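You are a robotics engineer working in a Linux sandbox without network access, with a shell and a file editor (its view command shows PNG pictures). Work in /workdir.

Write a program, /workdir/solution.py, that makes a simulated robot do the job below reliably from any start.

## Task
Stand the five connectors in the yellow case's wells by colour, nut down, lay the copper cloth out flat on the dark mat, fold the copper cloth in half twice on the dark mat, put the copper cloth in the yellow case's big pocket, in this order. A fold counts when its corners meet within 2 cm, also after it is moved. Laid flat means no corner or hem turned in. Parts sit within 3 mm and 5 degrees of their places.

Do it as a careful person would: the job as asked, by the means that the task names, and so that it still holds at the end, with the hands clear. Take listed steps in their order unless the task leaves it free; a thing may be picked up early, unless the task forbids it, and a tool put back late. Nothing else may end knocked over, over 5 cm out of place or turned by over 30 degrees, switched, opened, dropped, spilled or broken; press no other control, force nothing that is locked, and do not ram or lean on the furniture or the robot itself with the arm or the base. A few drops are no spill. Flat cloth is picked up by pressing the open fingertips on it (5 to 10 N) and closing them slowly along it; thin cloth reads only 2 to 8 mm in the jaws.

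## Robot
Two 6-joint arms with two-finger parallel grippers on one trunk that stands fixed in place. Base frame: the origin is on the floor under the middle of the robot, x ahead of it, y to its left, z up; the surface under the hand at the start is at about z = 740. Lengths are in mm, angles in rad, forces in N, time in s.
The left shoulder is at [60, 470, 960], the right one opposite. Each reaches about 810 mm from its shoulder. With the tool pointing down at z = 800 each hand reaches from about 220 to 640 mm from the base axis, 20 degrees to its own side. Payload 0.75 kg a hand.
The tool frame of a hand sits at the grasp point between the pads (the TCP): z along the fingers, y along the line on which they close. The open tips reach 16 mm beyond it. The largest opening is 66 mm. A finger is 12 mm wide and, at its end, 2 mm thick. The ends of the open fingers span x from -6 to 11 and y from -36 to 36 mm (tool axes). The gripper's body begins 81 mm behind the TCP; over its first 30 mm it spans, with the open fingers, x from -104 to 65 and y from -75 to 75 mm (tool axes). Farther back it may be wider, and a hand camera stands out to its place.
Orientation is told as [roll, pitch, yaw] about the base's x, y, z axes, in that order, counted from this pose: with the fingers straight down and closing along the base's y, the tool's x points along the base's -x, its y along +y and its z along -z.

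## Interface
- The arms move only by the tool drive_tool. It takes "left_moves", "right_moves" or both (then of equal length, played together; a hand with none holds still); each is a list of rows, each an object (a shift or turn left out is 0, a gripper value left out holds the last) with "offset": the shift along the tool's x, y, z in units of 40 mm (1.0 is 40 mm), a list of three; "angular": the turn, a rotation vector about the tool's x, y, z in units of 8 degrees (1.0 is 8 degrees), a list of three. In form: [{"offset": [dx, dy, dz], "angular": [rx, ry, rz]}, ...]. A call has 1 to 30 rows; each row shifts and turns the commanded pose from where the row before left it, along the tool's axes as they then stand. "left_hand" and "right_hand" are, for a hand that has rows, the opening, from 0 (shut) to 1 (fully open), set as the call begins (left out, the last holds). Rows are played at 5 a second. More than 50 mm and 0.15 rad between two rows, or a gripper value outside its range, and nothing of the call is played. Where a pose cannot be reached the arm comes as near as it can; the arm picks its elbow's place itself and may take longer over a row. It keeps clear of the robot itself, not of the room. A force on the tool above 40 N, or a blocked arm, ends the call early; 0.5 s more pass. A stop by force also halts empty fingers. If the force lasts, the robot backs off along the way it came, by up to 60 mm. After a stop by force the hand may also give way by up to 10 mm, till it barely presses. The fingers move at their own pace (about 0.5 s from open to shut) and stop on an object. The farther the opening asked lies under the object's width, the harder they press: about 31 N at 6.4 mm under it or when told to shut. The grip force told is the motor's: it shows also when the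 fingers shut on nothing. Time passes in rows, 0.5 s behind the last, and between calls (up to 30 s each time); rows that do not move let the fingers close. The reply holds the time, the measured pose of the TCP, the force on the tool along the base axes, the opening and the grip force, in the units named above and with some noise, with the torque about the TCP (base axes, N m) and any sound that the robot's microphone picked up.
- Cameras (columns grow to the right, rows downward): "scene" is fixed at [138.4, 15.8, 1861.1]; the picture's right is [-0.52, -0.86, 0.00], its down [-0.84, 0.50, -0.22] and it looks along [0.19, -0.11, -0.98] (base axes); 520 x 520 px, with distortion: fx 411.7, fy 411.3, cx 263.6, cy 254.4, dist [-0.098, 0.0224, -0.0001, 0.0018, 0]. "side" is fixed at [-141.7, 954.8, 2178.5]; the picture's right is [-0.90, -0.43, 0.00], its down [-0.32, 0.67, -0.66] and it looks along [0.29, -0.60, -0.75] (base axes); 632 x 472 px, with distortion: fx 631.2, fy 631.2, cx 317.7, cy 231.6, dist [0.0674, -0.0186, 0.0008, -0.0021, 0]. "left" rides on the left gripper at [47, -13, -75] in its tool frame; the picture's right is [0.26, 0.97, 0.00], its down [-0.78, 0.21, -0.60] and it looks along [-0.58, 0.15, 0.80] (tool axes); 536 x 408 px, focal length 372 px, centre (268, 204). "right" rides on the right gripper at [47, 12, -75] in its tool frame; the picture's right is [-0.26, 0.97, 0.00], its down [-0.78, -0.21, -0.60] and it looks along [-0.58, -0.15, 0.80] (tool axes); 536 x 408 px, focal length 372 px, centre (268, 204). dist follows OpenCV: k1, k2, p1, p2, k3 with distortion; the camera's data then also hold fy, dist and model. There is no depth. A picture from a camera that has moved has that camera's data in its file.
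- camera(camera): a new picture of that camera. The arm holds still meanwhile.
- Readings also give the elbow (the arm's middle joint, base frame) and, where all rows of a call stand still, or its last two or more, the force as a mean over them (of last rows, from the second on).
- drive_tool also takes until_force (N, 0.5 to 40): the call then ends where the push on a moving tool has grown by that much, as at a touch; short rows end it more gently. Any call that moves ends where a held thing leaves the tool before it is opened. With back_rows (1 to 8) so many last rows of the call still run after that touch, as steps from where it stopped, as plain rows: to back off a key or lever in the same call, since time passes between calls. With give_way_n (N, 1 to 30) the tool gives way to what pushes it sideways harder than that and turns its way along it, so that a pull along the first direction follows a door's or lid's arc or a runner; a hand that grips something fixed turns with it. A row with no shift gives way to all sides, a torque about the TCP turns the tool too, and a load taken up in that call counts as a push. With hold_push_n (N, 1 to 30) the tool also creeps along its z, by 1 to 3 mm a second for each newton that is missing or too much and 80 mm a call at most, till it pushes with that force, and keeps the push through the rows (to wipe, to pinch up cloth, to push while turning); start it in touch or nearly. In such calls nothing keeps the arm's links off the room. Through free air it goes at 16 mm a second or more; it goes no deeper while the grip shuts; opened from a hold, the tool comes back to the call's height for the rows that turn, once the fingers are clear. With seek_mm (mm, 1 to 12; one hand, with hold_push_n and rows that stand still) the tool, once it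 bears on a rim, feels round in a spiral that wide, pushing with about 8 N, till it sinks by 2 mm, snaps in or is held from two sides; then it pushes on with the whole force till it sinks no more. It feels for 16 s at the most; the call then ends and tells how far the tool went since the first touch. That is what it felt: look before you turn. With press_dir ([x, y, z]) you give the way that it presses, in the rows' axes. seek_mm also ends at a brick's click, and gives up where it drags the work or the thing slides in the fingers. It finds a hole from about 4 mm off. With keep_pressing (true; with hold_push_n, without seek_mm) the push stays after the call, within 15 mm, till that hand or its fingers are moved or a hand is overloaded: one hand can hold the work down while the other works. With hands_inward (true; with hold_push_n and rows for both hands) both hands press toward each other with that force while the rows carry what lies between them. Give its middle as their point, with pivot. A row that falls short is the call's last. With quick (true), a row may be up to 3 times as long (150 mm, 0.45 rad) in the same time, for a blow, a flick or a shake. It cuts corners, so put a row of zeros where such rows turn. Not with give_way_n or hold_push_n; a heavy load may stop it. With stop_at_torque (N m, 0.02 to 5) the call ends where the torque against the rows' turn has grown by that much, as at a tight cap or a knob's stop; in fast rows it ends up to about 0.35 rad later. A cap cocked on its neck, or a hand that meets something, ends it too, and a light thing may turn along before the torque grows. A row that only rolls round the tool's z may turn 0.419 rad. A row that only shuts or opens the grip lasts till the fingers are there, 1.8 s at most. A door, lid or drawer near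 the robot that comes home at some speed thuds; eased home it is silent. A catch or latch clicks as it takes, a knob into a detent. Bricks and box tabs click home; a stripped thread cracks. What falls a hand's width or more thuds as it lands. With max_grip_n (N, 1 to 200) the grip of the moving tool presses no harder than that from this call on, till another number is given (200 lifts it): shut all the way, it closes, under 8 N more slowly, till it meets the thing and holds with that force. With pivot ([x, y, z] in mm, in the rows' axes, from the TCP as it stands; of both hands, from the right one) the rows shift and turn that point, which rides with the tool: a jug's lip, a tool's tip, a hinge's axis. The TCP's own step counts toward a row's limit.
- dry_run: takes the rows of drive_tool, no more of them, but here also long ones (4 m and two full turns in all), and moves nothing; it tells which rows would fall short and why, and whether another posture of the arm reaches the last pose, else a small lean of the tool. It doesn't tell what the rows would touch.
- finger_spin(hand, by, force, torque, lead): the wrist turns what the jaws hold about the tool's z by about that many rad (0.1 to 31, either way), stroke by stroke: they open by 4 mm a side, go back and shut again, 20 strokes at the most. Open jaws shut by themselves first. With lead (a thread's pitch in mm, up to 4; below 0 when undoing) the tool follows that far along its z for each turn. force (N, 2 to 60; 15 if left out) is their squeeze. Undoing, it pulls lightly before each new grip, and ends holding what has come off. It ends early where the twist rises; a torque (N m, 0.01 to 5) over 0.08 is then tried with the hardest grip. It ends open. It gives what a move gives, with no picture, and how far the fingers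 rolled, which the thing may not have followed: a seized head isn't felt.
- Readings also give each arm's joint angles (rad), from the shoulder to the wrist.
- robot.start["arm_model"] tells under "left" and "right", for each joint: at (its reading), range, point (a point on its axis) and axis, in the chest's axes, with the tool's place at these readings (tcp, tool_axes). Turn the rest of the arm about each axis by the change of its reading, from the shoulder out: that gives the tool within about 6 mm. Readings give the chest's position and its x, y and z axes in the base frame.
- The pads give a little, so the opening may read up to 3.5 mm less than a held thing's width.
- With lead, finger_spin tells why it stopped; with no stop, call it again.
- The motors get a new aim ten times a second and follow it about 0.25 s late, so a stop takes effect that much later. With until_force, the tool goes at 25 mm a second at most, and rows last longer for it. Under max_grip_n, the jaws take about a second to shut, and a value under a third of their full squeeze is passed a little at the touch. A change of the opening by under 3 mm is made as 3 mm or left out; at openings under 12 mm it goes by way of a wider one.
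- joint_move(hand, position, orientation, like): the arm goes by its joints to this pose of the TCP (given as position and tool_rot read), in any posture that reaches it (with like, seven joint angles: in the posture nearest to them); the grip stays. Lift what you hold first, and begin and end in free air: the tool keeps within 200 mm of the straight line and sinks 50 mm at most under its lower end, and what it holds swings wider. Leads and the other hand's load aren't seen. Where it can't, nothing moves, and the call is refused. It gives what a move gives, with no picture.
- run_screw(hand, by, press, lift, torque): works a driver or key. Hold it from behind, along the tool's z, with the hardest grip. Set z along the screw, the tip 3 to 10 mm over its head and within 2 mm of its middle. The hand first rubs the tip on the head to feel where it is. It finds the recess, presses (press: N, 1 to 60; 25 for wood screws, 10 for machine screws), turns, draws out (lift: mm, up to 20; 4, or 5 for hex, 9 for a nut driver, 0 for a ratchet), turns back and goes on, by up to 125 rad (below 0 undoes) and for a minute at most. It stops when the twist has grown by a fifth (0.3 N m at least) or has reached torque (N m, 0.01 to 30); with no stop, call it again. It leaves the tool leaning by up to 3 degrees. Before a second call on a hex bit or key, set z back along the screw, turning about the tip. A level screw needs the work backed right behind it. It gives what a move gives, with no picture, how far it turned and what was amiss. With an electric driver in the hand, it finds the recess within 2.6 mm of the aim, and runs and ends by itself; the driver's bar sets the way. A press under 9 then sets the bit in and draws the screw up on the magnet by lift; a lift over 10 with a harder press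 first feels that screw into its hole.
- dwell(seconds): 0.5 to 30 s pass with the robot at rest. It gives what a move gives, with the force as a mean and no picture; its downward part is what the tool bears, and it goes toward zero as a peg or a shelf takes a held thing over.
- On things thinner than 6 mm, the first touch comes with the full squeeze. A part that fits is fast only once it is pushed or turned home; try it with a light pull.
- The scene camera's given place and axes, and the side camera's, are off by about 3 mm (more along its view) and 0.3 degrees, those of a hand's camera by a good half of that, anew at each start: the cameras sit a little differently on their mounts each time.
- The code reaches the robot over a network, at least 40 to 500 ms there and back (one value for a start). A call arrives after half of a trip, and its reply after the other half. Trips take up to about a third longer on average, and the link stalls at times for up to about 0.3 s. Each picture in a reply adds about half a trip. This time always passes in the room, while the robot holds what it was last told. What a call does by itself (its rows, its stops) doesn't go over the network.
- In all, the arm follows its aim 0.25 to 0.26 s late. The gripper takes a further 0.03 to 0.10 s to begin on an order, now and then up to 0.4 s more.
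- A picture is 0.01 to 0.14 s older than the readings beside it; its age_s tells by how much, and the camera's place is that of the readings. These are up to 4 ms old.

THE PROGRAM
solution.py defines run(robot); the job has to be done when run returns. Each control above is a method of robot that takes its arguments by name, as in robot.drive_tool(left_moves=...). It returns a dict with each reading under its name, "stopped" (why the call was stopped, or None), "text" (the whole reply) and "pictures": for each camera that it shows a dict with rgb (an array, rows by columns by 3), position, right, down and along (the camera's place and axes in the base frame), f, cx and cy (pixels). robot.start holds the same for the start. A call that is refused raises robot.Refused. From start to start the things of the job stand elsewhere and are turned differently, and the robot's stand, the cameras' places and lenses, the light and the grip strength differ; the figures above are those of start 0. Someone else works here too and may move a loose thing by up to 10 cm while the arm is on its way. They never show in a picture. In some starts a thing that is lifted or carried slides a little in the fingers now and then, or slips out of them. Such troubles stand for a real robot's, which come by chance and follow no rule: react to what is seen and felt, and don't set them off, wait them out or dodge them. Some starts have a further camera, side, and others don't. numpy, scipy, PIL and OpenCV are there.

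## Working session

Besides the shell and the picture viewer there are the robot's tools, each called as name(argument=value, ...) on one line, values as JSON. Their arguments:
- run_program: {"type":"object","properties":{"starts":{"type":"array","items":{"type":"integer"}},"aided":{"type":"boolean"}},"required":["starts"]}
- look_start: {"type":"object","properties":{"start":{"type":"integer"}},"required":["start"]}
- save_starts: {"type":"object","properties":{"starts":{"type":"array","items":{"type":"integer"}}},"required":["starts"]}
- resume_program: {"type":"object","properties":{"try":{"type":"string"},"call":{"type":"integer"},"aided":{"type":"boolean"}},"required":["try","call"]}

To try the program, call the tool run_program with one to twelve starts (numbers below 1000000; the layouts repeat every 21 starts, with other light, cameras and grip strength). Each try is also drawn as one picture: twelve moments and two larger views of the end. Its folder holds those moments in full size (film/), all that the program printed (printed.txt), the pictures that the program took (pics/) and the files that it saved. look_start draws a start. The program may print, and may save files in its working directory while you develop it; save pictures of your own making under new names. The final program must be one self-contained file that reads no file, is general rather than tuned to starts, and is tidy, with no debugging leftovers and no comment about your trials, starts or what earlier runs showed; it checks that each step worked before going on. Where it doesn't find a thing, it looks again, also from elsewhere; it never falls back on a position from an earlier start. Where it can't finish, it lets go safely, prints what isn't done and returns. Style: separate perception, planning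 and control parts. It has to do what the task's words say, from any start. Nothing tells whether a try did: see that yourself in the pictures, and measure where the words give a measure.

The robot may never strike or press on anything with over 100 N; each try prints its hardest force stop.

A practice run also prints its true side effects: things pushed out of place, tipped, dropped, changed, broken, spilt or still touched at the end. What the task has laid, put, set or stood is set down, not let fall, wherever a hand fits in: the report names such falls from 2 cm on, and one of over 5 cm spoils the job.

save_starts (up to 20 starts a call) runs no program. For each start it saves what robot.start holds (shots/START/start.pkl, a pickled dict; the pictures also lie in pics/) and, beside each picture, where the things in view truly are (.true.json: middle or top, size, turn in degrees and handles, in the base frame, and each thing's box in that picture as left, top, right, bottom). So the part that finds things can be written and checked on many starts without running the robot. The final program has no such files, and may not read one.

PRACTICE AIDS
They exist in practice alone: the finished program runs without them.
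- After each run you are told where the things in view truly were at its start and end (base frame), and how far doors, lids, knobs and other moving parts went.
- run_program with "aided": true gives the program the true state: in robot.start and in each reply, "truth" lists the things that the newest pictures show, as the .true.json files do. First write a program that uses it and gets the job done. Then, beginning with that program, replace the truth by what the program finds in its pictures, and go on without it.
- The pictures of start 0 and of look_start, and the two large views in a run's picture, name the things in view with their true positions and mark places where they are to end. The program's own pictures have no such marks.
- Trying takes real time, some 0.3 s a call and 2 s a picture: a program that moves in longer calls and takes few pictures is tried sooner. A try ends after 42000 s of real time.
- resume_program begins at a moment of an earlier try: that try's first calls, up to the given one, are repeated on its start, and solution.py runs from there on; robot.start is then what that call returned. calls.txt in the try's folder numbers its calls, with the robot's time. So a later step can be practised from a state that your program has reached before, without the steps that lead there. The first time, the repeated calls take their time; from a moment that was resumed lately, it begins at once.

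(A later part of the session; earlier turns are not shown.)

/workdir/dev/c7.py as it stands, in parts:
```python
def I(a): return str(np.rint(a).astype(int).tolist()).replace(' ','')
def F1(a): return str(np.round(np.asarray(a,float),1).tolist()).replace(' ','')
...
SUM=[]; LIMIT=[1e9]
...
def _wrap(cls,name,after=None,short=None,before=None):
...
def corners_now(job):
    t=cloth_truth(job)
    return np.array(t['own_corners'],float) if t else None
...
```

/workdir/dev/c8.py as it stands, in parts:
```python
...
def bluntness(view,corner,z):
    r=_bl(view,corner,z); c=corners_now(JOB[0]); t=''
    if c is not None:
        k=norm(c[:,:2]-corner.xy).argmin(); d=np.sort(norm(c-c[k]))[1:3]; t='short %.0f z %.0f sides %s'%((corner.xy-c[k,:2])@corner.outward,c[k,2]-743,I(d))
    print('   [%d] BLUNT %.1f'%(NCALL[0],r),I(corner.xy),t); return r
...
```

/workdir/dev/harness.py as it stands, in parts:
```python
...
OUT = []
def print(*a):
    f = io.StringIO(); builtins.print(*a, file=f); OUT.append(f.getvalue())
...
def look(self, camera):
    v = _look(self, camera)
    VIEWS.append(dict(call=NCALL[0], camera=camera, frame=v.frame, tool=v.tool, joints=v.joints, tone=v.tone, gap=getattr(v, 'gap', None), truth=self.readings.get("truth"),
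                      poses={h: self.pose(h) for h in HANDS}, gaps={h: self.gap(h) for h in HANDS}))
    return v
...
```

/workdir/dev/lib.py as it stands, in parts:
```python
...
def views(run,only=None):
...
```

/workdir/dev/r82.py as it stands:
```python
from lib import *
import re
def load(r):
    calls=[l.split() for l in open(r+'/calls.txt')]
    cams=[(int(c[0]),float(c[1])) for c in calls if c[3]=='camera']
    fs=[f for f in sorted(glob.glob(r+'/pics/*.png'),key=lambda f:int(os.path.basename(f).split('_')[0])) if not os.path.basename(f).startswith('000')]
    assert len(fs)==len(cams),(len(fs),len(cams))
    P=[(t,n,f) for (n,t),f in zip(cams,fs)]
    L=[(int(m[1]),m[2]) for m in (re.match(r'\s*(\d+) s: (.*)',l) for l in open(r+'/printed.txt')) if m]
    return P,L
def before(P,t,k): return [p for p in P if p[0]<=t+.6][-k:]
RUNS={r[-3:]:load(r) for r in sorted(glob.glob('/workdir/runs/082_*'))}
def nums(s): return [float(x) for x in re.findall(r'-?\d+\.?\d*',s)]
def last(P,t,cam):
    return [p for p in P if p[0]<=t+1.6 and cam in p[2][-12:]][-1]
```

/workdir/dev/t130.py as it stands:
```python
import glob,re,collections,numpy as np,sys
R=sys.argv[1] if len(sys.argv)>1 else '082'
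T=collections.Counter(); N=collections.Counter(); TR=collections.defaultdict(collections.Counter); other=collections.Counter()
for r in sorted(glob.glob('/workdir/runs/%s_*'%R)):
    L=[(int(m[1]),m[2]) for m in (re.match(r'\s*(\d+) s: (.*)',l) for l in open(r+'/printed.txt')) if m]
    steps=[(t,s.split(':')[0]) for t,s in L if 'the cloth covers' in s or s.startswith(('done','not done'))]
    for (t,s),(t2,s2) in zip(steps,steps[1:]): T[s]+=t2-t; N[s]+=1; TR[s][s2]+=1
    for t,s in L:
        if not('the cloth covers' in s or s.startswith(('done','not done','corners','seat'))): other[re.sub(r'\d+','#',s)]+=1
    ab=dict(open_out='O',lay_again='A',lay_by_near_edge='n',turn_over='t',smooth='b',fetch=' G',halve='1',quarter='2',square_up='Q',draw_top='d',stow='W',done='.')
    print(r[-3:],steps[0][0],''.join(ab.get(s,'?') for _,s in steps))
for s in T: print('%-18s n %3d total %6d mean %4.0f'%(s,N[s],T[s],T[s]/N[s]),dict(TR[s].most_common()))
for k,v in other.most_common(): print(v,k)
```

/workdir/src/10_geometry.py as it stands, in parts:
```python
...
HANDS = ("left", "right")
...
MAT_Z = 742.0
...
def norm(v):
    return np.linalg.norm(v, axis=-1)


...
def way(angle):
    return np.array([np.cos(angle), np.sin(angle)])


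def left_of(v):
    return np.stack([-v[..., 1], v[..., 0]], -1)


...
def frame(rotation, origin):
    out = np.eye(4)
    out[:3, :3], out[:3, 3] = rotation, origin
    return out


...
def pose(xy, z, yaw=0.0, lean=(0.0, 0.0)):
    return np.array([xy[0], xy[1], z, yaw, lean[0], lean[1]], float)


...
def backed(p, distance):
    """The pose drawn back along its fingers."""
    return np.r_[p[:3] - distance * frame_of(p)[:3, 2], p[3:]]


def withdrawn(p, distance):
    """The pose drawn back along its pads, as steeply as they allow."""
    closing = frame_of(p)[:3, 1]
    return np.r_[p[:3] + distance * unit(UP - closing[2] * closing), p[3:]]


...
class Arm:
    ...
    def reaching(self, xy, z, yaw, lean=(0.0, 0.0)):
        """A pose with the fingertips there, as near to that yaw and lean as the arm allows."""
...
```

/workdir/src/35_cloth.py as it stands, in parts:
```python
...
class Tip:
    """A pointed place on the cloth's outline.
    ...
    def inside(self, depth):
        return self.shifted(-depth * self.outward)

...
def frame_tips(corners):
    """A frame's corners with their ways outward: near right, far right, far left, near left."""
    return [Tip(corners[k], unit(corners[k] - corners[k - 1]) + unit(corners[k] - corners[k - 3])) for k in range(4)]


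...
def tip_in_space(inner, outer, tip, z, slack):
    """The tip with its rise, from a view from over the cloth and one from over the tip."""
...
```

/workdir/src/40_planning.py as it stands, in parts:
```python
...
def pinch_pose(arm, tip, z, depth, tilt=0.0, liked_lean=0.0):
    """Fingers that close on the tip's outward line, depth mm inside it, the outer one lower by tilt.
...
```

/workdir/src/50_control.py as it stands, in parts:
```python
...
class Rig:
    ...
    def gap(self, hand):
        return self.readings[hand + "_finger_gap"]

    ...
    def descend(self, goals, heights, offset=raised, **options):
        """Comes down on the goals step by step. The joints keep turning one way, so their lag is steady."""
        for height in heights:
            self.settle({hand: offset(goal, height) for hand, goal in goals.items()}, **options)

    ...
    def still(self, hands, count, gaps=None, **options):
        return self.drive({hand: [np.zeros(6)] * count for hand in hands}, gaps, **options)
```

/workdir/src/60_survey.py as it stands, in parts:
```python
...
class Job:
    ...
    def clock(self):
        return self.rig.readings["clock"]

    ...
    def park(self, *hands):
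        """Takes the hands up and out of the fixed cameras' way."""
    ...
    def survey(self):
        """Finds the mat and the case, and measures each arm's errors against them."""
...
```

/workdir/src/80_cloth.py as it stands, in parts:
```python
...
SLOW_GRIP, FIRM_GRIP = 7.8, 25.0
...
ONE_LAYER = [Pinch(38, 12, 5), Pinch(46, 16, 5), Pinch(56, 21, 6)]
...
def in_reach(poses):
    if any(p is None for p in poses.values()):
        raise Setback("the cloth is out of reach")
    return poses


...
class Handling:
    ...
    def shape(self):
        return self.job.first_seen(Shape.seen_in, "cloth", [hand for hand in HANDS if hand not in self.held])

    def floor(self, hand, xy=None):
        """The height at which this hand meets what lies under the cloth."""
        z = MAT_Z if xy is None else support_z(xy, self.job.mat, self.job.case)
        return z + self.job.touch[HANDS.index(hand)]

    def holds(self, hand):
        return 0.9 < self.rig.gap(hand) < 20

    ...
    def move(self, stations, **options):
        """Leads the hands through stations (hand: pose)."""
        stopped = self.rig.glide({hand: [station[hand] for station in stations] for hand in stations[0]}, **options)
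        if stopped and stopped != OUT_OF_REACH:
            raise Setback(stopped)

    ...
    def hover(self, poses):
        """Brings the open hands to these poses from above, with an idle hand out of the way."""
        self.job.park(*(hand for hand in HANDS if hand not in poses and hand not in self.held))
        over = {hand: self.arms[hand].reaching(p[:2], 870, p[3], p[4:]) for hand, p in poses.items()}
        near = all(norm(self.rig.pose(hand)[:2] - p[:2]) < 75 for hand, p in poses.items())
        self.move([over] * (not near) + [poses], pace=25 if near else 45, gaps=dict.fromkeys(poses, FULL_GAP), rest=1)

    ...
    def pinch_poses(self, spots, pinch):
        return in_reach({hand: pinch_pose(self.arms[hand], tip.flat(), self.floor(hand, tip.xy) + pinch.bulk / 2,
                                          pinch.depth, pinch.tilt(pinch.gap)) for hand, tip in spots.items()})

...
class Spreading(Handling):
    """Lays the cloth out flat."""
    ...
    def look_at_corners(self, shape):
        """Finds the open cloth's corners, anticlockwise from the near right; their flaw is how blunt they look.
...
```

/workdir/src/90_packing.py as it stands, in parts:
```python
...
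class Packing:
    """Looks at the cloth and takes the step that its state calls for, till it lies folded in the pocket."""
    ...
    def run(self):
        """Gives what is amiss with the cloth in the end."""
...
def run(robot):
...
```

```bash
cd /workdir/src; cat 40_planning.py; cat 50_control.py
```

```text
# ======================================================================================
# Planning
# ======================================================================================

def finger_room(p, gap, posts):
    """The least distance from the fingers, which widen upward, to posts [x, y, top, radius]."""
    x, y, z = moved(np.linalg.inv(frame_of(p)), posts[:, :3]).T
    rise = np.maximum(TIP - z, 0)
    beside = np.maximum(np.abs(x) - 10 - 0.3 * rise, 0)
    behind = np.maximum(np.abs(y) - gap / 2 - 3 - 0.22 * rise, np.maximum(gap / 2 - np.abs(y), -5))
    room = np.where(beside > 0, np.hypot(beside, np.maximum(behind, 0)), behind) - posts[:, 3]
    return np.min(room[z < TIP + 3], initial=100.0)


def roomiest(arm, poses, gap, posts, dislike):
    """Of the poses that the arm has, also higher up, the one that leaves the fingers most room; or None."""
    for p in sorted(poses, key=lambda p: dislike(p) - min(finger_room(p, gap, posts), 16)):
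        if arm.takes(p) and arm.joints_for(raised(p, 90)) is not None:
            return p
    return None


def standing_grip(arm, connector, foot, gap, posts):
    """The pose that takes a standing connector from above. Near the robot's plate it leans inward, far off outward."""
    bearing, z = arm.bearing(foot), foot[2] + connector.grip_height
    poses = []
    for yaw in bearing + np.arange(-100, 101, 5) * DEG:
        lean = min(0.0, 1.2 * most_lean_ahead(at_height(foot, z - TIP), yaw) - 0.02) / max(np.cos(yaw), 0.1)
        poses += [pose(foot, z, yaw, (lean + more) * way(yaw)) for more in (0.0, 0.2, 0.4) if lean > -0.62]
    return roomiest(arm, poses, gap, posts, lambda p: 2 * abs(p[3] - bearing) + 20 * norm(p[4:]))


def lying_grip(arm, connector, where, gap, posts, leans, shifts=(0,)):
    """The pose that takes a lying connector across its body, with one of the leans and shifts toward its nut."""
    middle, nutward = connector.middle(where), unit(-where[:2, 2])
    bearing, across = arm.bearing(middle), left_of(nutward)
    poses = []
    for way_round, lean, shift, roll, aside in itertools.product((1, -1), leans, shifts, (0, -0.2, 0.2, -0.4, 0.4),
                                                                 range(-6, 7, 2)):
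        if way_round * lean > -0.5:
            yaw, spot = bearing + wrap(heading(way_round * nutward) - bearing), middle - shift * where[:3, 2]
            z = spot[2] - connector.radius + 2.5 + FINGER_HALF * abs(np.sin(lean)) + gap / 2 * abs(np.sin(roll))
            poses.append(by_tips(pose(spot[:2] + aside * across, z, yaw, lean * nutward + roll * across)))

    def dislike(p):
        tips = moved(frame_of(p), TIP * UP)
        off = 0.3 * abs(moved(np.linalg.inv(frame_of(p)), middle)[1]) + 0.4 * abs((tips - middle)[:2] @ nutward)
        return abs(p[3] - bearing) + off + 20 * abs(p[4:] @ across) + 3 * abs(p[4:] @ nutward)

    return roomiest(arm, poses, gap, posts, dislike)


def holding_poses(arm, held, where, height=0.0):
    """Poses that bring a held thing into that frame, turned any way about the vertical through it at that height."""
    pivot = frame(np.eye(3), moved(where, height * UP))
    return [pose_of(pivot @ twist(np.r_[yaw * UP, 0, 0, 0]) @ np.linalg.inv(pivot) @ where @ np.linalg.inv(held),
                    arm.bearing(pivot[:2, 3])) for yaw in np.arange(0, 360, 5) * DEG]


def resting_pose(arm, connector, held, where, posts):
    """The pose that sets a held connector down in that frame, turned so that a lying one is across the arm's line."""
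    bearing = arm.bearing(connector.middle(where))
    poses = [p for p in holding_poses(arm, held, where, connector.side_height) if abs(p[3] - bearing) < 2.3]

    def dislike(p):
        nutward = -(frame_of(p) @ held)[:2, 2]
        return 0.2 * abs(p[3] - bearing) - min(arm.slack(p), 70) / 20 - 2 * nutward @ way(bearing - 1.2)

    return roomiest(arm, poses, 0.0, posts, dislike)


def near_edge(mat):
    """The x of the bench's near edge, which runs just outside the mat."""
    return mat[0] - MAT_HALF - EDGE_BEFORE_MAT


def off_the_edge(p, own, gap, posts, mat):
    """The pose moved away from the bench's edge, as far as the fingers and their load (own posts) have room."""
    def rooms(run):
        apart = norm(posts[:, None, :2] - own[:, :2] - (run, 0)) - posts[:, 3:] - own[:, 3]
        return np.r_[apart.min(1), finger_room(p + (run, 0, 0, 0, 0, 0), gap, posts)]

    run, least = 0.0, np.minimum(rooms(0.0) - 1, 12)
    while own[:, 0].min() + run < near_edge(mat) + 110 and (rooms(run + 3) > least).all():
        run += 3
    return p + (run, 0, 0, 0, 0, 0)


def low_path(start, end, posts, radius):
    """A way for a connector's foot, round the posts if that lets it stay lower. Gives its turning point and height."""
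    def height(via):
        points = np.vstack([np.linspace(start, via, 30), np.linspace(via, end, 30)])
        near = norm(posts[:, None, :2] - points).min(1) < posts[:, 3] + radius + 17
        return max(CASE_RIM_Z, posts[near, 2].max(initial=0.0)) + 18

    vias = [(start + end) / 2] + [end + (-50, dy) for dy in (0, -30, 30)] + [end + (55, dy) for dy in (0, -60, 60)]
    via = min(vias, key=lambda via: height(via) + 0.03 * (norm(via - start) + norm(end - via)))
    return via, height(via)


def pinch_pose(arm, tip, z, depth, tilt=0.0, liked_lean=0.0):
    """Fingers that close on the tip's outward line, depth mm inside it, the outer one lower by tilt.

    Both fingertips have to bear, so the hand may only lean across that line, on which it then
    sets their lower edges. Where that is not enough to reach, the line is turned.
    """
    xy = tip.xy - depth * tip.outward
    bearing = arm.bearing(xy)
    swing = wrap(heading(tip.outward) + np.pi / 2 - bearing, np.pi)
    for share in np.arange(1, -0.01, -0.05):
        yaw = bearing + share * swing
        closing = left_of(way(yaw)) * np.sign(left_of(way(yaw)) @ tip.outward)
        for lean in sorted(np.arange(-0.36, 0.76, 0.03), key=lambda lean: abs(lean - liked_lean)):
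            edge = FINGER_HALF * np.clip(lean / 0.1, -1, 1)
            p = by_tips(pose(xy + edge * way(yaw), z + edge * np.sin(lean), yaw, lean * way(yaw) - tilt * closing))
            if arm.takes(p) and arm.joints_for(raised(p, 55)) is not None:
                return p
    return None


def ridge_pose(arm, spot, z, liked_lean):
    """Fingers that close across the spot's outward line, and so raise a ridge along it."""
    return pinch_pose(arm, Tip(spot.xy, left_of(spot.outward)), z, 0.0, liked_lean=liked_lean)


def pinch_cost(arm, tip):
    """How awkward the tip is for this arm, in rad of leaning and turning."""
    p = pinch_pose(arm, tip, MAT_Z, 11)
    if p is None:
        return np.inf
    return norm(p[4:]) + 2 * abs(way(p[3]) @ tip.outward)


def share_out(arms, tips):
    """Gives two tips to the hands. Returns how awkward that is, and which hand takes which."""
    spots = dict(zip(HANDS, sorted(tips, key=lambda tip: -tip.xy[1])))
    across = unit(spots["left"].xy - spots["right"].xy)[1]
    return sum(pinch_cost(arms[hand], spots[hand]) for hand in HANDS) + 1 - across, spots


def turns_over(spots, shape):
    """Whether cloth that is lifted by these tips and drawn toward the robot lands on its other face."""
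    return left_of(spots["left"].xy - spots["right"].xy) @ (shape.middle - spots["right"].xy) > 0


def best_edge(arms, pairs, shape):
    """Of pairs of neighbouring corners, the one to lay the cloth by. Turning it over undoes curls."""
    def cost(pair):
        awkward, spots = share_out(arms, pair)
        return 10 * awkward + pair[0].flaw + pair[1].flaw - 10 * turns_over(spots, shape)

    return share_out(arms, min(pairs, key=cost))[1]


def best_tip(arm, shape):
    """The tip of a heap that looks most like a free corner; None if the arm reaches none."""
    costs = {tip: tip.flaw + 8 * pinch_cost(arm, tip) + 0.1 * tip.xy.sum() for tip in shape.tips()[:6]}
    return min((tip for tip in costs if np.isfinite(costs[tip])), key=costs.get, default=None)


MOST_DENT = 13.0
# How blunt the corners may look, from the near right on: to need no smoothing, and to pass after it.
NEAT_CORNERS, FLAT_CORNERS = (9, 5, 5, 9), (9, 7, 7, 9)


def turned_in(corners, limits):
    """Where those corners are bent that are blunter than their limits."""
    return [Tip(tip.inside(tip.flaw + 4).xy, tip.outward, flaw=tip.flaw + 4)
            for tip, limit in zip(corners, limits) if tip.flaw > limit]


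def cloth_place(mat):
    """Where the middle of the flat cloth should be: on the mat, and in good reach of both hands."""
    return np.array([np.clip(432, mat[0] - 32, mat[0] + 25), mat[1] + 19])


def strip_place(mat):
    """Where the middle of the first fold should be: on the mat, and with room for both hands side by side."""
    return np.array([469.0, np.clip(-20, mat[1] - 34, mat[1] + 34)])


def hangs_over(shape, mat):
    return shape.points[:, 0].min() < near_edge(mat)


def is_square(shape):
    """Whether all of the cloth lies open, but for its corners."""
    corners = shape.frame()
    hems_whole = all(norm(corners - dent.xy).min() < 45 for dent in shape.dents(MOST_DENT))
    return shape.share > 0.94 and side_lengths(corners).min() > CLOTH_SIDE - 16 and hems_whole


def lies_ready(shape, mat):
    """Whether the open cloth lies on the mat, straight and in reach."""
    corners = shape.frame()
    askew = heading(corners[1] + corners[2] - corners[0] - corners[3])
    return (np.abs(unplaced(mat, corners)).max() < MAT_HALF + 2 and abs(askew) < 10 * DEG
            and norm(shape.middle - cloth_place(mat)) < 35 and corners[:, 0].min() > 240)


def measures(shape, length, width, slack):
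    """Whether the cloth fills a rectangle with these sides along x and y. Layers that miss each other lengthen them."""
    corners = shape.frame()
    filled = shape.share * CLOTH_SIDE ** 2 / cv2.contourArea(corners.astype(np.float32))
    excess = side_lengths(corners) - SEEN_WIDER - [length, width] * 2
    return filled > 0.88 and excess.min() > -32 and excess.max() < slack


def top_shift(stack):
    """How far to draw the packet's top corner: toward the robot, and away from the fold, which gives less."""
    return np.array([np.clip(stack.offset[0] + 2, -30, 0), np.clip(0.7 * (stack.offset[1] - 3), 0, 12)])


def pocket_entry(case):
    """The middle of the pocket's wall on the mat's side, pointing into the pocket."""
    inward = way(case[2] - np.pi / 2)
    return Tip(placed(case, POCKET_MIDDLE) - CASE_HALF[1] * inward, inward)


def packet_place(case):
    """Where the near end of the second fold should lie: in reach, and nearly in line with the pocket."""
    entry, y = pocket_entry(case).xy, -90.0
    return np.array([np.clip(entry[0] - CLOTH_SIDE / 4 - 0.35 * (y - entry[1]), 325, 390), y])


def beyond_pocket(shape, case):
    """How far the cloth reaches beyond the pocket's floor."""
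    return (np.abs(unplaced(case, shape.points) - POCKET_MIDDLE) - POCKET_HALF).max()


# ======================================================================================
# Control: the robot's calls, in true poses
# ======================================================================================

OUT_OF_REACH = "out of reach"


class Rig:
    """Moves the hands and takes pictures, with the arms' errors taken out."""

    MAX_ROWS = 30

    def __init__(self, robot):
        self.robot = robot
        self.readings = {key: value for key, value in robot.start.items() if key != "pictures"}
        chest = np.array(self.readings["chest position"])
        self.arms = {hand: Arm(self.readings["arm_model"][hand], chest) for hand in HANDS}
        self.aims = {hand: self.read_frame(hand) for hand in HANDS}
        self.fixed_cameras = [camera for camera in ("scene", "side") if camera in robot.start.get("pictures", {})]
        self.tones = {}
        self.scene_twist = np.zeros(6)

    def call(self, control, **arguments):
        try:
            reply = getattr(self.robot, control)(**arguments)
        except self.robot.Refused as refusal:
            raise Setback(f"a call was refused: {refusal}") from refusal
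        self.readings.update({key: value for key, value in reply.items() if key != "pictures"})
        return reply

    def joints(self, hand):
        return np.array(self.readings[hand + "_joint angles"])[Arm.JOINTS]

    def read_frame(self, hand):
        rotation = Rotation.from_euler("xyz", self.readings[hand + "_tool_rot"]).as_matrix()
        return frame(rotation @ FINGERS_DOWN, self.readings[hand + "_position"])

    def tool(self, hand):
        return self.arms[hand].correction(self.joints(hand)) @ self.read_frame(hand)

    def pose(self, hand):
        tool = self.tool(hand)
        return pose_of(tool, self.arms[hand].bearing(tool[:3, 3]) - self.joints(hand)[5] * self.arms[hand].roll_sign)

    def lag(self, hand):
        """The twist from where the hand was told to be to where it is."""
        return twist_of(np.linalg.inv(self.aims[hand]) @ self.read_frame(hand))

    def gap(self, hand):
        return self.readings[hand + "_finger_gap"]

    def look(self, camera):
        view = View(self.call("camera", camera=camera)["pictures"][camera], self.tones.get(camera))
        if camera in HANDS:
            view.joints, view.tool, view.gap = self.joints(camera), self.tool(camera), self.gap(camera)
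            view.frame = self.arms[camera].true_camera(view.joints, view.read_frame)
        elif camera == "scene":
            view.frame = view.read_frame @ twist(self.scene_twist)
        return view

    def rows(self, hand, poses, start, longest=1.0):
        """Rows that lead from the read frame start through the true poses."""
        arm, q, rows = self.arms[hand], self.joints(hand), []
        for p in poses:
            solved = arm.joints_for(p, 0.0)
            q = q if solved is None else solved
            goal = np.linalg.inv(arm.correction(q)) @ frame_of(p)
            step = np.linalg.inv(start) @ goal
            shift, rotvec = step[:3, 3], rotvec_of(step[:3, :3])
            shift = shift * min(1.0, longest * 49 / max(norm(shift), 1e-9))
            rotvec = rotvec * min(1.0, longest * 0.148 / max(norm(rotvec), 1e-9))
            rows.append(np.r_[rotvec, shift])
            start = start @ twist(rows[-1])
        return rows

    @staticmethod
    def moves(rows):
        return {hand + "_moves": [{"offset": (s[3:] / 40).tolist(), "angular": (s[:3] / (8 * DEG)).tolist()}
                                  for s in steps] for hand, steps in rows.items()}

    def drive(self, rows, gaps=None, **options):
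        """Plays rows (hand: list of twists in the tool's axes). Gives why it stopped, or None."""
        count = len(next(iter(rows.values())))
        for first in range(0, count, self.MAX_ROWS):
            part = {hand: steps[first:first + self.MAX_ROWS] for hand, steps in rows.items()}
            arguments = self.moves(part)
            if first == 0:
                arguments.update({hand + "_hand": float(gap / FULL_GAP) for hand, gap in (gaps or {}).items()})
            reply = self.call("drive_tool", **arguments, **options)
            stopped = reply["stopped"] or (OUT_OF_REACH if OUT_OF_REACH in reply["text"] else None)
            for hand, steps in part.items():
                for step in steps:
                    self.aims[hand] = self.aims[hand] @ twist(step)
                if stopped or norm(self.lag(hand)[3:]) > 45:
                    self.aims[hand] = self.read_frame(hand)
                elif "hold_push_n" in options:
                    self.aims[hand] = self.aims[hand] @ frame(np.eye(3), self.lag(hand)[5] * UP)
            if stopped:
                return stopped
        return None

    def glide(self, paths, pace=35.0, gaps=None, rest=0, heed=0.2, **options):
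        """Leads the hands through their poses (hand: list of poses), pace mm a row.

        heed: the share of the joints' present lag that the way makes up for.
        """
        paths = {hand: [self.pose(hand), *path] for hand, path in paths.items()}
        legs = {hand: list(zip(path, path[1:])) for hand, path in paths.items()}
        poses = {hand: [] for hand in paths}
        for leg in zip(*legs.values()):
            count = max(max(norm(b[:3] - a[:3]) / pace, norm(b[3:] - a[3:]) / min(0.125, pace / 150))
                        for a, b in leg)
            count = max(1, int(np.ceil(count - 0.2)))
            for hand, (a, b) in zip(paths, leg):
                poses[hand] += [a + (b - a) * (k + 1) / count for k in range(count)]
        for hand in paths:
            self.aims[hand] = self.aims[hand] @ twist(heed * self.lag(hand))
        rows = {hand: self.rows(hand, poses[hand], self.aims[hand]) + [np.zeros(6)] * rest
                for hand in paths}
        return self.drive(rows, gaps, **options)

    def settle(self, goals, **options):
        """A short step to the goals (hand: pose) that makes up for the joints' present lag."""
        stopped = self.glide({hand: [goal] for hand, goal in goals.items()}, pace=5, heed=0.75, **options)
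        if stopped and stopped != OUT_OF_REACH:
            raise Setback("the way is blocked")

    def descend(self, goals, heights, offset=raised, **options):
        """Comes down on the goals step by step. The joints keep turning one way, so their lag is steady."""
        for height in heights:
            self.settle({hand: offset(goal, height) for hand, goal in goals.items()}, **options)

    def slide(self, hand, start, finish, push):
        """Moves the pressing hand from one pose to the other, and makes up for what friction holds back."""
        for _ in range(3):
            frames = [frame_of(p) for p in np.linspace(start, finish, int(norm(finish[:2] - start[:2]) / 10) + 2)]
            self.drive({hand: steps_through(frames)}, hold_push_n=push)
            start = np.r_[self.pose(hand)[:2], finish[2:]]
            if norm(finish[:2] - start[:2]) < 3:
                break

    def still(self, hands, count, gaps=None, **options):
        return self.drive({hand: [np.zeros(6)] * count for hand in hands}, gaps, **options)
```

```bash
cd /workdir/dev; cat c7.py; echo -----; cat c8.py; echo -----; cat e60.py; echo -----; cat t133.py; ls /workdir | head -50
```

```text
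def I(a): return str(np.rint(a).astype(int).tolist()).replace(' ','')
def F1(a): return str(np.round(np.asarray(a,float),1).tolist()).replace(' ','')
def _fmt(a):
    if isinstance(a,Tip): return 'Tip(%s,%d,f%.0f)'%(I(a.xy),heading(a.outward)/DEG,a.flaw)
    if isinstance(a,Connector): return a.name
    if isinstance(a,dict): return '{'+' '.join(k[0]+':'+_fmt(v) for k,v in a.items())+'}'
    if isinstance(a,(Shape,list)) or callable(a): return ''
    if isinstance(a,np.ndarray): return I(a)
    return '%.2f'%a if isinstance(a,float) else str(a)
SUM=[]; LIMIT=[1e9]
class TimeUp(Exception): pass
def _wrap(cls,name,after=None,short=None,before=None):
    f=getattr(cls,name)
    def g(self,*a,**k):
        if short:
            if self.rig.readings['clock']>LIMIT[0]: raise TimeUp
            print('[%d] %s t=%d'%(NCALL[0],name.upper(),self.rig.readings['clock']),*[_fmt(x) for x in a]); SUM.append(short+(a[0].name[0] if a and isinstance(a[0],Connector) else ''))
        if before: before(self,*a,**k)
        try: r=f(self,*a,**k)
        except Setback as e:
            if short and not hasattr(e,'told'): print('   [%d] SETBACK'%NCALL[0],e); SUM.append('!'); e.told=1
            raise
        if after: after(self,r,*a,**k)
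        return r
    g.__name__=name
    setattr(cls,name,g)
def corners_now(job):
    t=cloth_truth(job)
    return np.array(t['own_corners'],float) if t else None
def meet(c,strip):
    D=norm(c[:,None]-c[None]); return np.sort(D,1)[:,1].max() if strip else D.max()
def _shape(self,shape):
    t=cloth_truth(self.job); F=shape.frame()
    c=np.array(t['own_corners']) if t else np.zeros((4,3))
    print('[%d] SHAPE %.3f/%s'%(NCALL[0],shape.share,t and t['lies_open']),'true',I(c))
    last=[s for s in ['x']+SUM if s[0] in 'DSLBFWGx'][-1].replace('Dt','Ft')
    if shape.share>.68 or last[0] in 'FW': print('      frame',I(F),I(side_lengths(F)),[_fmt(d) for d in shape.dents(8)])
    SUM.append('%d'%(100*t['lies_open']) if t else '?')
    if last[0] in 'FW' and t:
        m=meet(c,t['lies_open']>.4); print('      MEET %.0f'%m,'beyond %.0f'%beyond_pocket(shape,self.job.case) if last=='W' else ''); SUM.append('(%.0f)'%m)
def _touch(self,r,poses,gap,push):
    print('   [%d] touch %d'%(NCALL[0],gap),*['%s miss%s at%s yaw %.0f lean %.0f'%(h[0],I((self.rig.pose(h)-p)[:3]),I(self.tips(h)[:2]),p[3]/DEG,norm(p[4:])/DEG) for h,p in poses.items()])
def _shut(self,r,hands,push,*a,**k):
    c=''
    if isinstance(self,Spreading):
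        self.rig.look(list(hands)[0]); c=corners_now(self.job)
    print('   [%d] gaps'%NCALL[0],[self.rig.gap(h) for h in hands],'at',[I(self.tips(h)-(0,0,744))+I(self.rig.pose(h)[4:]/DEG) for h in hands],'' if c is None or len(c)==0 else I(c))
def _take(self,r,*a,**k): print('   took',_fmt(r))
def _loc(self,r,spots,poses): print('   located',*['%s%s rise %.0f'%(h[0],I(r[h].xy-spots[h].xy),r[h].rise) for h in r])
def _hems(self,r,hems,*a,**k): c=corners_now(self.job); print('   [%d] hems'%NCALL[0],*[h[0]+I(r[h].xy-hems[h].xy) for h in r],'' if c is None else I(c))
def _prerel(self,poses,*a,**k):
    if isinstance(self,Folding):
        self.rig.look('left' if 'left' in poses else 'scene'); c=corners_now(self.job); print('   [%d] low'%NCALL[0],[I(self.tips(h)-(0,0,744)) for h in poses],'' if c is None else I(c))
_slide=Rig.slide
def slide(self,hand,start,finish,push):
    a=self.pose(hand)-start; _slide(self,hand,start,finish,push); print('   [%d] slid'%NCALL[0],hand[0],I(finish[:2]),'miss',I(a[:3]),I((self.pose(hand)-finish)[:3]))
Rig.slide=slide
_wrap(Handling,'locate',_loc); _wrap(Folding,'find_hems',_hems); pass
_wrap(Handling,'shape',_shape); _wrap(Handling,'touch_down',_touch); _wrap(Handling,'shut',_shut); _wrap(Handling,'take',_take)
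for n,s in (('open_out','O'),('lay_again','A'),('lay_by_near_edge','An'),('turn_over','At'),('draw_out','D'),('lay_triangle','S'),('lay_by_edge','L'),('smooth','B'),('fetch','G')): _wrap(Spreading,n,short=s)
for n,s in (('halve','F1'),('quarter','F2'),('square_up','FQ'),('stow','W')): _wrap(Folding,n,short=s)

def true_conn(job,c):
    for t in job.rig.readings.get('truth') or []:
        if t['name'].startswith(c.name): return t
def _round(self,r,*a): print('   [%d] loose'%NCALL[0],{k:(I(w[:3,3]),'up' if w[2,2]>.9 else int(heading(-w[:2,2])/DEG),round(float(s),2)) for k,(w,s) in self.loose.items()},'seated',sorted(self.seated))
def _picked(self,r,c,gap,plan): p=self.rig.pose('right'); print('   [%d] picked'%NCALL[0],I(p[:3]),I(p[3:]/DEG),'gap',self.rig.gap('right'),'held',F1(self.held[:3,3]))
def _aim(self,r,c): print('   [%d] aim held'%NCALL[0],F1(self.held[:3,3]),I(self.held[:2,2]/DEG),'case',F1(self.job.case[:2]),'depth %.0f'%self.depth())
def _line(self,r,c,yaw): print('   [%d] mouth'%NCALL[0],F1((self.rig.pose('right')-r)[:3]),'yaw',int(yaw/DEG))
def _press(self,r): print('   [%d] pressed depth %.1f'%(NCALL[0],self.depth())); SUM.extend(['p']*(not r))
def _carried(self,r,c,goal): print('   [%d] carried, low %.0f'%(NCALL[0],self.lowest(c,self.rig.pose('right'))))
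def _seat(self,r,c): t=true_conn(self.job,c); print('   truth',t and (t['centre'],t.get('foot_top_z')),'well',I(self.well(c)))
_wrap(Seating,'look_round',_round); _wrap(Seating,'pick_up',_picked); _wrap(Seating,'aim',_aim); _wrap(Seating,'line_up',_line); _wrap(Seating,'press_home',_press); _wrap(Seating,'carry',_carried)
_wrap(Seating,'seat',_seat,short='s'); _wrap(Seating,'stand_up',short='u'); _wrap(Seating,'set_down',short='d')
_lies=lies_at
def lies_at(view,hem,z):
    r=_lies(view,hem,z); c=corners_now(JOB[0]); print('   [%d] lifted'%NCALL[0],I(moved(view.tool,TIP*UP)-(0,0,744)),'TOP ONLY' if r else 'lower held','' if c is None else I(c)); SUM.extend(['t']*int(r)); return r
_carry=Handling.carry
def carry(self,stations,**k):
    _carry(self,stations,**k)
    if isinstance(self,Folding) and k.get('rest')==3:
        self.rig.look('scene'); c=corners_now(self.job); print('   [%d] hanging'%NCALL[0],[I(self.tips(h)-(0,0,744)) for h in stations[0]],'' if c is None else I(c))
Handling.carry=carry

_carry2=Handling.carry
def carry(self,stations,**k):
    if isinstance(self,Folding) and SUM[-1] in('FQ','W') and len(stations)>3:
        n=3 if SUM[-1]=='FQ' else len(stations)-2
        _carry2(self,stations[:n],**k); self.rig.look('scene'); c=corners_now(self.job); print('   [%d] towing'%NCALL[0],I(self.tips('right')-(0,0,744)),'' if c is None else I(c)); _carry2(self,stations[n:],**k)
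    else: _carry2(self,stations,**k)
-----
ORDER=[[0,1,2,3]]
def _order(self,shape):
    c=corners_now(self.job)
    if c is None: return
    m=c.mean(0); ORDER[0]=[int(np.argmax((c[:,:2]-m[:2])@d)) for d in ((-1,-1),(1,-1),(1,1),(-1,1))]; print('   order',ORDER[0]); SUM.append('KL' if ORDER[0][3]%2 else 'KR')
_wrap(Folding,'halve',before=_order)
def REL(job):
    c=corners_now(job)
    if c is None: return ''
    c=c[ORDER[0]]; return ' '.join(I(c[k]-c[0]) for k in (1,2,3))+' bottom '+I(c[0])+' 3d %.0f'%meet(c,0)
def _stack(self,r,shape):
    print('   [%d] STACK %.1f'%(NCALL[0],r),'offset',I(self.stack.offset),'top',I(self.stack.top),REL(self.job)); SUM.append('e%.0f'%r)
def _above(self,tips,z=MAT_Z):
    for h,v in self.look_along({h:Tip(t.xy,-t.outward) for h,t in tips.items()},-35).items(): print('   [%d] ABOVE'%NCALL[0],h,F1(tips[h].xy),F1(tips[h].outward*100))
def _prestack(self,shape):
    if support_z(shape.middle,self.job.mat,self.job.case)==MAT_Z: _above(self,{'left':frame_tips(shape.frame())[3]})
_wrap(Folding,'look_at_stack',_stack)
_wrap(Folding,'draw_top',short='Dt')
_bl=bluntness
def bluntness(view,corner,z):
    r=_bl(view,corner,z); c=corners_now(JOB[0]); t=''
    if c is not None:
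        k=norm(c[:,:2]-corner.xy).argmin(); d=np.sort(norm(c-c[k]))[1:3]; t='short %.0f z %.0f sides %s'%((corner.xy-c[k,:2])@corner.outward,c[k,2]-743,I(d))
    print('   [%d] BLUNT %.1f'%(NCALL[0],r),I(corner.xy),t); return r
def _fold(self,r,fold,run,tilt): print('   [%d] FOLDGRIP'%NCALL[0],'run %d tilt %.2f'%(run,tilt),'held' if r else 'MISSED',I(fold.xy),REL(self.job)); SUM.append('g%.0f'%self.rig.gap('right') if r else 'm')
_wrap(Folding,'take_fold',_fold)

_strip=Folding.look_at_strip
def look_at_strip(self,shape):
    r=_strip(self,shape); c=corners_now(self.job); SUM.append('e%.0f'%r)
    if c is None: return r
    c=c[ORDER[0]]; print('   [%d] STRIP %.1f'%(NCALL[0],r),'L',I(c[3]-c[2]),'R',I(c[0]-c[1]))
    return meet(c,1)-5 if BY_TRUTH[0] else r
BY_TRUTH=[False]
Folding.look_at_strip=look_at_strip

_lbe=Spreading.lay_by_edge
def lay_by_edge(self,face):
    print('   [%d] FACE'%NCALL[0],face,self.rig.gap('left'),self.rig.gap('right')); _lbe(self,face)
Spreading.lay_by_edge=lay_by_edge
-----
def experiment(job):
    LIMIT[0]=235
    try:
        job.survey(); print('mat',job.mat,'case',job.case)
        while True: SUM.append('END%d'%len(Packing(job).run()))
    except TimeUp: SUM.append('TIME')
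    finally: builtins.print(*SUM,'t%d'%job.rig.readings['clock'])
-----
from r82 import *
import collections
ab=dict(open_out='O',lay_again='A',lay_by_near_edge='n',turn_over='t',smooth='b',fetch='G',halve='1',quarter='2',square_up='Q',draw_top='d',stow='W')
rows=[]
for r,(P,L) in RUNS.items():
    lay=None; prev=None; cur=None
    for t,s in L:
        if 'covers' in s:
            st=ab[s.split(':')[0]]
            if st in 'OAnt': prev=cur and (cur['after'] or cur['first']); cur=dict(run=r,lay=st,first=None,after=None,prev=prev,t=t); rows.append(cur)
        if s.startswith('corners cut'):
            if st=='b': cur['after']=nums(s); cur['tb']=t
            else: cur['first']=nums(s); cur['ta']=t
pickle.dump(rows,open('/tmp/lays.pkl','wb'))
E=[0,3,6,9,13,99]
for lay in 'OAtn':
    R=[x for x in rows if x['lay']==lay]; F=np.array([x['first'] for x in R if x['first']]); G=np.array([x['after'] or x['first'] for x in R if x['first']])
    print(lay,len(R),'square',len(F),'pass',(G<=(9,7,7,9)).all(1).sum(),'strict',(G<=(6,6,6,6)).all(1).sum())
    for k,n in enumerate(('nR','fR','fL','nL')): print('   ',n,np.histogram(F[:,k].clip(0),E)[0],'->',np.histogram(G[:,k].clip(0),E)[0])
print('brush effect')
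for k,n in enumerate(('nR','fR','fL','nL')):
    for lay in ('OAn','t'):
        X=np.array([(x['first'][k],x['after'][k]) for x in rows if x['after'] and x['lay'] in lay and x['first'][k]>(9,5,5,9)[k]])
        print(n,lay,*['%d-%d: %s'%(lo,hi,np.histogram(X[(X[:,0]>lo)&(X[:,0]<=hi),1].clip(0),E)[0]) for lo,hi in ((5,9),(9,13),(13,99))])
print('through turn_over (near<->far, same side)')
for k,n in enumerate(('nR','fR','fL','nL')):
    j=(1,0,3,2)[k]
    X=np.array([(x['prev'][k],x['first'][j],(x['after'] or x['first'])[j]) for x in rows if x['lay']=='t' and x['first'] and x['prev']])
    print(n,*['%d-%d: %s->%s'%(lo,hi,*[np.histogram(X[(X[:,0]>lo)&(X[:,0]<=hi),c].clip(0),E)[0] for c in (1,2)]) for lo,hi in ((-1,3),(3,7),(7,99))])
dev
mont.py
old
pics
runs
shots
solution.py
src
start0
sum.py
sum.txt
```

```bash
cd /workdir/dev; python3 t130.py 082 2>&1 | tail -40; python3 t133.py 2>&1 | tail -40; nproc
```

```text
252 284 ObtAbtb1 GOOAAbtb1 GOAb1 GOb12Q GObtAbtbnbtbtAbAbtbnbtbtbnbtbnbtb12Qd GObtb12Qd GObtbnbtAAAbtb12QdW.
253 302 O12Qd GO1 GObtb12Qd GO1 GObtbtbtb12Q GObtbn1 GObtAbtb1 GOb1 GObtAbtb1 GObt12Qd GObtbnbtb12QW.
254 311 OObtb1 GOAAbtbtbnbtbnAbtb12Q GOAb1 GOAAb1 GOAOO GOO GOAbtbtbnbtAAbtbtbtbtb1 GOO GObtbnbtbnbtAbtbnbtAbtb12Qd GOAb1 GObtA1 GOAbtb1 GObtbtbnbAb?
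255 287 OAbtAbtAbAAbtbnb1 GOb12Qd GOO12Qd GOA12 GOObtbnb12QdW.
256 272 OAbtb1 GOAbtb1 GOAAAAAb1 GOAbtAb1 GObtb1 GOAAb1 GOAAAAbtAbtb12 GOAAb12QdW.
257 313 OO GObtb1 GOb12QW GOO GObtbtb12QdW.
258 271 OAAOAOObtbnbtbtAbtb12Qd GOb12Qd GOAb1 GOb1 GOAb12 GO12QW.
259 359 OAbtb12Qd GOO GOOAbA12Qd GOO GOAAAbtbAbtAbtbAbtAbtAbtbAbtb1 GOO GObAb1 GObtA1 GOAb12Qd GOAAAbAbtbtbAbtb1 GOA12QdW.
260 382 Obtb1 GObtbtAbtb1 GOA12Qd GObtb1 GOAOOAb1 GOAAbtbAbtAbtbtbtb1 GOb12Qd GOAbtbnbtbtbtb1 GObtAbtbtbtAbtAbtbnAbtAbtAbtAbtbnbtbtAbtAAbtbtb1 GOb1 GOAbtbAbt12Q GOAb12QW?
261 551 O12Qd GOb12Qd GOAbtb12Qd GOAb12Q GOObtbnbtbnbtbnbtbnbtbnbtbnbtbtbnbtbnbtbn1 GObtbtbtbtb1 GO12Qd GOAbtb12QdW.
262 291 OO GObtAbtOb1 GOA1 GOAbtbtbtbtAbtbtb12Qd GObtbt1 GOA12Qd GObtbnbtb1 GOObtb12Qd GObtb1 GOAbtAbtb12Qd GOAAbAb1 GObtb12QdW.
263 297 Obtbnbt12QdWW.
open_out           n 122 total  18298 mean  150 {'smooth': 45, 'lay_again': 43, 'open_out': 18, 'fetch': 9, 'halve': 7}
smooth             n 258 total  13967 mean   54 {'turn_over': 145, 'halve': 68, 'lay_by_near_edge': 31, 'lay_again': 13, 'not done': 1}
turn_over          n 145 total   9443 mean   65 {'smooth': 108, 'lay_again': 32, 'halve': 4, 'open_out': 1}
lay_again          n 114 total   7439 mean   65 {'smooth': 78, 'lay_again': 24, 'halve': 8, 'open_out': 4}
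halve              n  89 total   4569 mean   51 {'fetch': 46, 'quarter': 43}
fetch              n  87 total   4337 mean   50 {'open_out': 87}
quarter            n  43 total   3570 mean   83 {'square_up': 40, 'fetch': 3}
square_up          n  40 total   1603 mean   40 {'draw_top': 31, 'fetch': 5, 'stow': 4}
lay_by_near_edge   n  31 total   2057 mean   66 {'smooth': 27, 'halve': 2, 'lay_again': 2}
draw_top           n  31 total    761 mean   25 {'fetch': 23, 'stow': 8}
stow               n  13 total    639 mean   49 {'done': 10, 'fetch': 1, 'not done': 1, 'stow': 1}
11 no second corner shows
4 stopped in row # (right hand): the held thing left the tool; the commanded pose is now the measured one
4 stopped in row # (left hand): the held thing left the tool; the commanded pose is now the measured one
4 the cloth has left the fingers
3 stand_up red
2 the cloth is out of reach
2 the hand was stopped on its way
1 stopped in row # (right hand): the force on the tool passed its limit at # N (the readings are from after the stop); the commanded pose is now the measured one
1 a corner is not where it was
1 the wells are not where they were
1 the way is blocked
1 the red connector is not in the fingers
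O 122 square 52 pass 17 strict 10
    nR [22  7  4 12  7] -> [21 11  7  6  7]
    fR [36  6  7  2  1] -> [38  8  1  3  2]
    fL [27  9  8  5  3] -> [34  9  2  6  1]
    nL [22 11  5 11  3] -> [25 10  4  7  6]
A 114 square 86 pass 24 strict 13
    nR [27 10  9 21 19] -> [38 13 15 18  2]
    fR [54 16 10  3  3] -> [58 16  4  6  2]
    fL [30 11 15 16 14] -> [39  9  5 15 18]
    nL [45 15  7  5 14] -> [50 16  8  5  7]
t 145 square 112 pass 44 strict 26
    nR [53 13 10 16 20] -> [59 20 16 14  3]
    fR [56 34 14  6  2] -> [69 28  3 10  2]
    fL [50 28 20 14  0] -> [63 28  6 13  2]
    nL [36 16  9 19 32] -> [46 23 16 20  7]
n 31 square 29 pass 4 strict 1
    nR [12  4  3  5  5] -> [16  4  1  7  1]
    fR [16 12  0  0  1] -> [15 13  0  0  1]
    fL [20  6  2  1  0] -> [21  5  0  2  1]
    nL [ 7  2  2 11  7] -> [ 8  2  3 12  4]
brush effect
nR OAn 5-9: [0 0 0 0 0] 9-13: [ 9  6  7 10  3] 13-99: [ 2  2  4 16  7]
nR t 5-9: [0 0 0 0 0] 9-13: [10  2  0  3  1] 13-99: [ 1  0  6 11  0]
fR OAn 5-9: [5 5 4 5 1] 9-13: [1 1 0 3 0] 13-99: [0 0 0 1 2]
fR t 5-9: [12  3  1  8  0] 9-13: [2 0 1 1 1] 13-99: [0 1 0 1 0]
fL OAn 5-9: [12  6  4  8  5] 9-13: [ 2  3  2 11  2] 13-99: [ 1  0  1  2 12]
fL t 5-9: [11  9  3  7  1] 9-13: [2 2 2 6 1] 13-99: [0 0 0 0 0]
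nL OAn 5-9: [0 0 0 0 0] 9-13: [ 3  2  2 13  4] 13-99: [ 1  1  1  8 10]
nL t 5-9: [0 0 0 0 0] 9-13: [9 3 3 3 1] 13-99: [ 0  5  4 17  2]
through turn_over (near<->far, same side)
nR -1-3: [42  6  1  0  0]->[42  6  1  0  0] 3-7: [12  6  2  2  0]->[13  7  0  1  1] 7-99: [ 2 22 11  4  2]->[14 15  2  9  1]
fR -1-3: [49 11  3  4  6]->[49 14  3  7  0] 3-7: [4 2 2 3 4]->[2 4 3 5 1] 7-99: [ 0  0  5  9 10]->[ 8  2 10  2  2]
fL -1-3: [31  7  2  4  9]->[35  9  3  5  1] 3-7: [4 7 3 2 2]->[4 7 4 3 0] 7-99: [ 1  2  4 13 21]->[ 7  7  9 12  6]
nL -1-3: [39  5  4  0  0]->[42  4  2  0  0] 3-7: [7 9 4 1 0]->[ 8 11  0  2  0] 7-99: [ 4 14 12 13  0]->[13 13  4 11  2]
2
```

```bash
cd /workdir/dev; cat > c11.py <<'E'

import random
RND=random.Random()
VARS={'A':(85,28,.6),'B':(80,38,.85),'C':(60,32,.9),'D':(100,40,.7)}
def true_tip(job,corner,c=None):
    c=corners_now(job) if c is None else c
    if c is None: return '?'
    k=norm(c[:,:2]-corner.xy).argmin(); d=c[k,:2]-corner.xy
    return 'c%d short %.0f aside %.0f z %.0f'%(k,-d@corner.outward,d@left_of(corner.outward),c[k,2]-743)
def survey_pair(self,tips,tag):
    poses=self.pinch_poses(tips,ONE_LAYER[0]); views={h:[] for h in tips}
    for inward in (50,0):
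        shifts={h:inward*t.outward+14*way(poses[h][3]) for h,t in tips.items()}
        self.hover({h:backed(poses[h],50)-np.r_[s,0,0,0,0] for h,s in shifts.items()})
        for h in tips: views[h].append(self.rig.look(h))
    found={}
    for h,t in tips.items():
        f=tip_in_space(*views[h],t,MAT_Z+2,32); b=[bluntness.__globals__['_bl'](v,t,MAT_Z+2) for v in views[h]]
        if f is not None: f.flaw=b[1]; found[h]=f
        print('   [%d] %s'%(NCALL[0],tag),h[0],'near' if t.outward[0]<0 else 'far','at',I(t.xy),'blunt %.1f %.1f'%tuple(b),'rise %.1f seen %.1f'%((f.rise,(t.xy-f.xy)@t.outward) if f else (-1,-1)),true_tip(self.job,t))
    return found
def unbend(self,tips,ideal):
    rig=self.rig; name=RND.choice(sorted(VARS)); X,Z,tilt=VARS[name]; H=RND.choice([2.5,4])
    poses=in_reach({h:pinch_pose(self.arms[h],t,self.floor(h),3) for h,t in tips.items()})
    rig.descend(poses,[30,20],backed,gaps=dict.fromkeys(poses,36))
    rig.descend(poses,[12,7,H+1])
    rig.still(poses,4,gaps=dict.fromkeys(poses,0),max_grip_n=FIRM_GRIP)
    for h in poses: print('   [%d] UNBEND'%NCALL[0],h[0],name,H,'gap',rig.gap(h),F1((rig.pose(h)-poses[h])[:3]))
    held=[h for h in poses if self.holds(h)]
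    def st(x,z,t): return {h:self.arms[h].reaching(tips[h].inside(3+x).xy,self.floor(h)+z,poses[h][3],-t*tips[h].outward) for h in held}
    if held:
        try:
            self.move([st(.25*X,.7*Z,0.2),st(X,Z,tilt)],pace=16,rest=1)
            rig.look(held[0])
            for h in held: print('   [%d] over'%NCALL[0],h[0],rig.gap(h),'tilt %.2f'%(-rig.pose(h)[4:]@tips[h].outward),'run %.0f z %.0f'%((tips[h].xy-self.tips(h)[:2])@tips[h].outward,self.tips(h)[2]-744),true_tip(self.job,Tip(self.tips(h)[:2],tips[h].outward)))
            self.move([st(.25*X,.7*Z,.6),st(4,12,.6)],pace=16)
        except Setback as e: print('   slipped',e)
    rig.still(poses,1,gaps=dict.fromkeys(poses,24))
    self.move([{h:withdrawn(rig.pose(h),45) for h in poses}],pace=15)
def mend_all(self,shape):
    nR,fR,fL,nL=frame_tips(shape.frame())
    for tips in ({'left':fL,'right':fR},{'left':nL,'right':nR}):
        found=survey_pair(self,tips,'BEFORE')
        for again in (0,1):
            todo={h:t for h,t in found.items() if t.rise>6 or t.flaw>6}
            if not todo: break
            unbend(self,todo,tips); SUM.append('u%d'%len(todo))
            found=survey_pair(self,{h:tips[h] for h in todo},'AFTER')
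        print('   t',int(self.job.clock()))
Spreading.mend_all=mend_all
_wrap(Spreading,'mend_all',short='M')
E
cat > e81.py <<'E'
def experiment(job):
    S=Spreading(job); job.park(*HANDS); shape=S.shape(); S.mend_all(shape); S.look_at_corners(shape)
    builtins.print(''.join(l for l in OUT if 'text' not in l))
E
cat > e82.py <<'E'
def step_for_square(self,shape):
    S=self.spreading
    if not self.last(S.mend_all): return S.mend_all
    S.look_at_corners(shape)
    return S.turn_over if S.turn_over not in self.history[-2:] or RND.random()<.5 else S.lay_by_near_edge
Packing.step_for_square=step_for_square
def experiment(job):
    LIMIT[0]=800
    try:
        job.survey(); print('mat',job.mat,'case',job.case)
        while True: SUM.append('END%d'%len(Packing(job).run()))
    except TimeUp: SUM.append('TIME')
    finally: builtins.print(*SUM,'t%d'%job.rig.readings['clock'])
E
cat build.py; python3 build.py c7.py,c8.py,c11.py,e81.py 071_start160 119
```

```text
import sys,glob,pickle,base64,zlib
# build.py a.py,b.py [run call]...
src=''.join(open(f).read() for f in sorted(glob.glob('/workdir/src/*.py')))
if len(sys.argv)>1:
    st={}
    for run,c in zip(sys.argv[2::2],sys.argv[3::2]):
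        st[run,int(c)]=base64.b64encode(zlib.compress(pickle.load(open(f'/workdir/runs/{run}/log.pkl','rb'))['check'][int(c)])).decode()
    src+=open('/workdir/dev/harness.py').read()+f'\nSTATES={st!r}\n'+''.join(open(f).read() for f in sys.argv[1].split(','))
compile(src,'solution.py','exec')
open('/workdir/solution.py','w').write(src)
```

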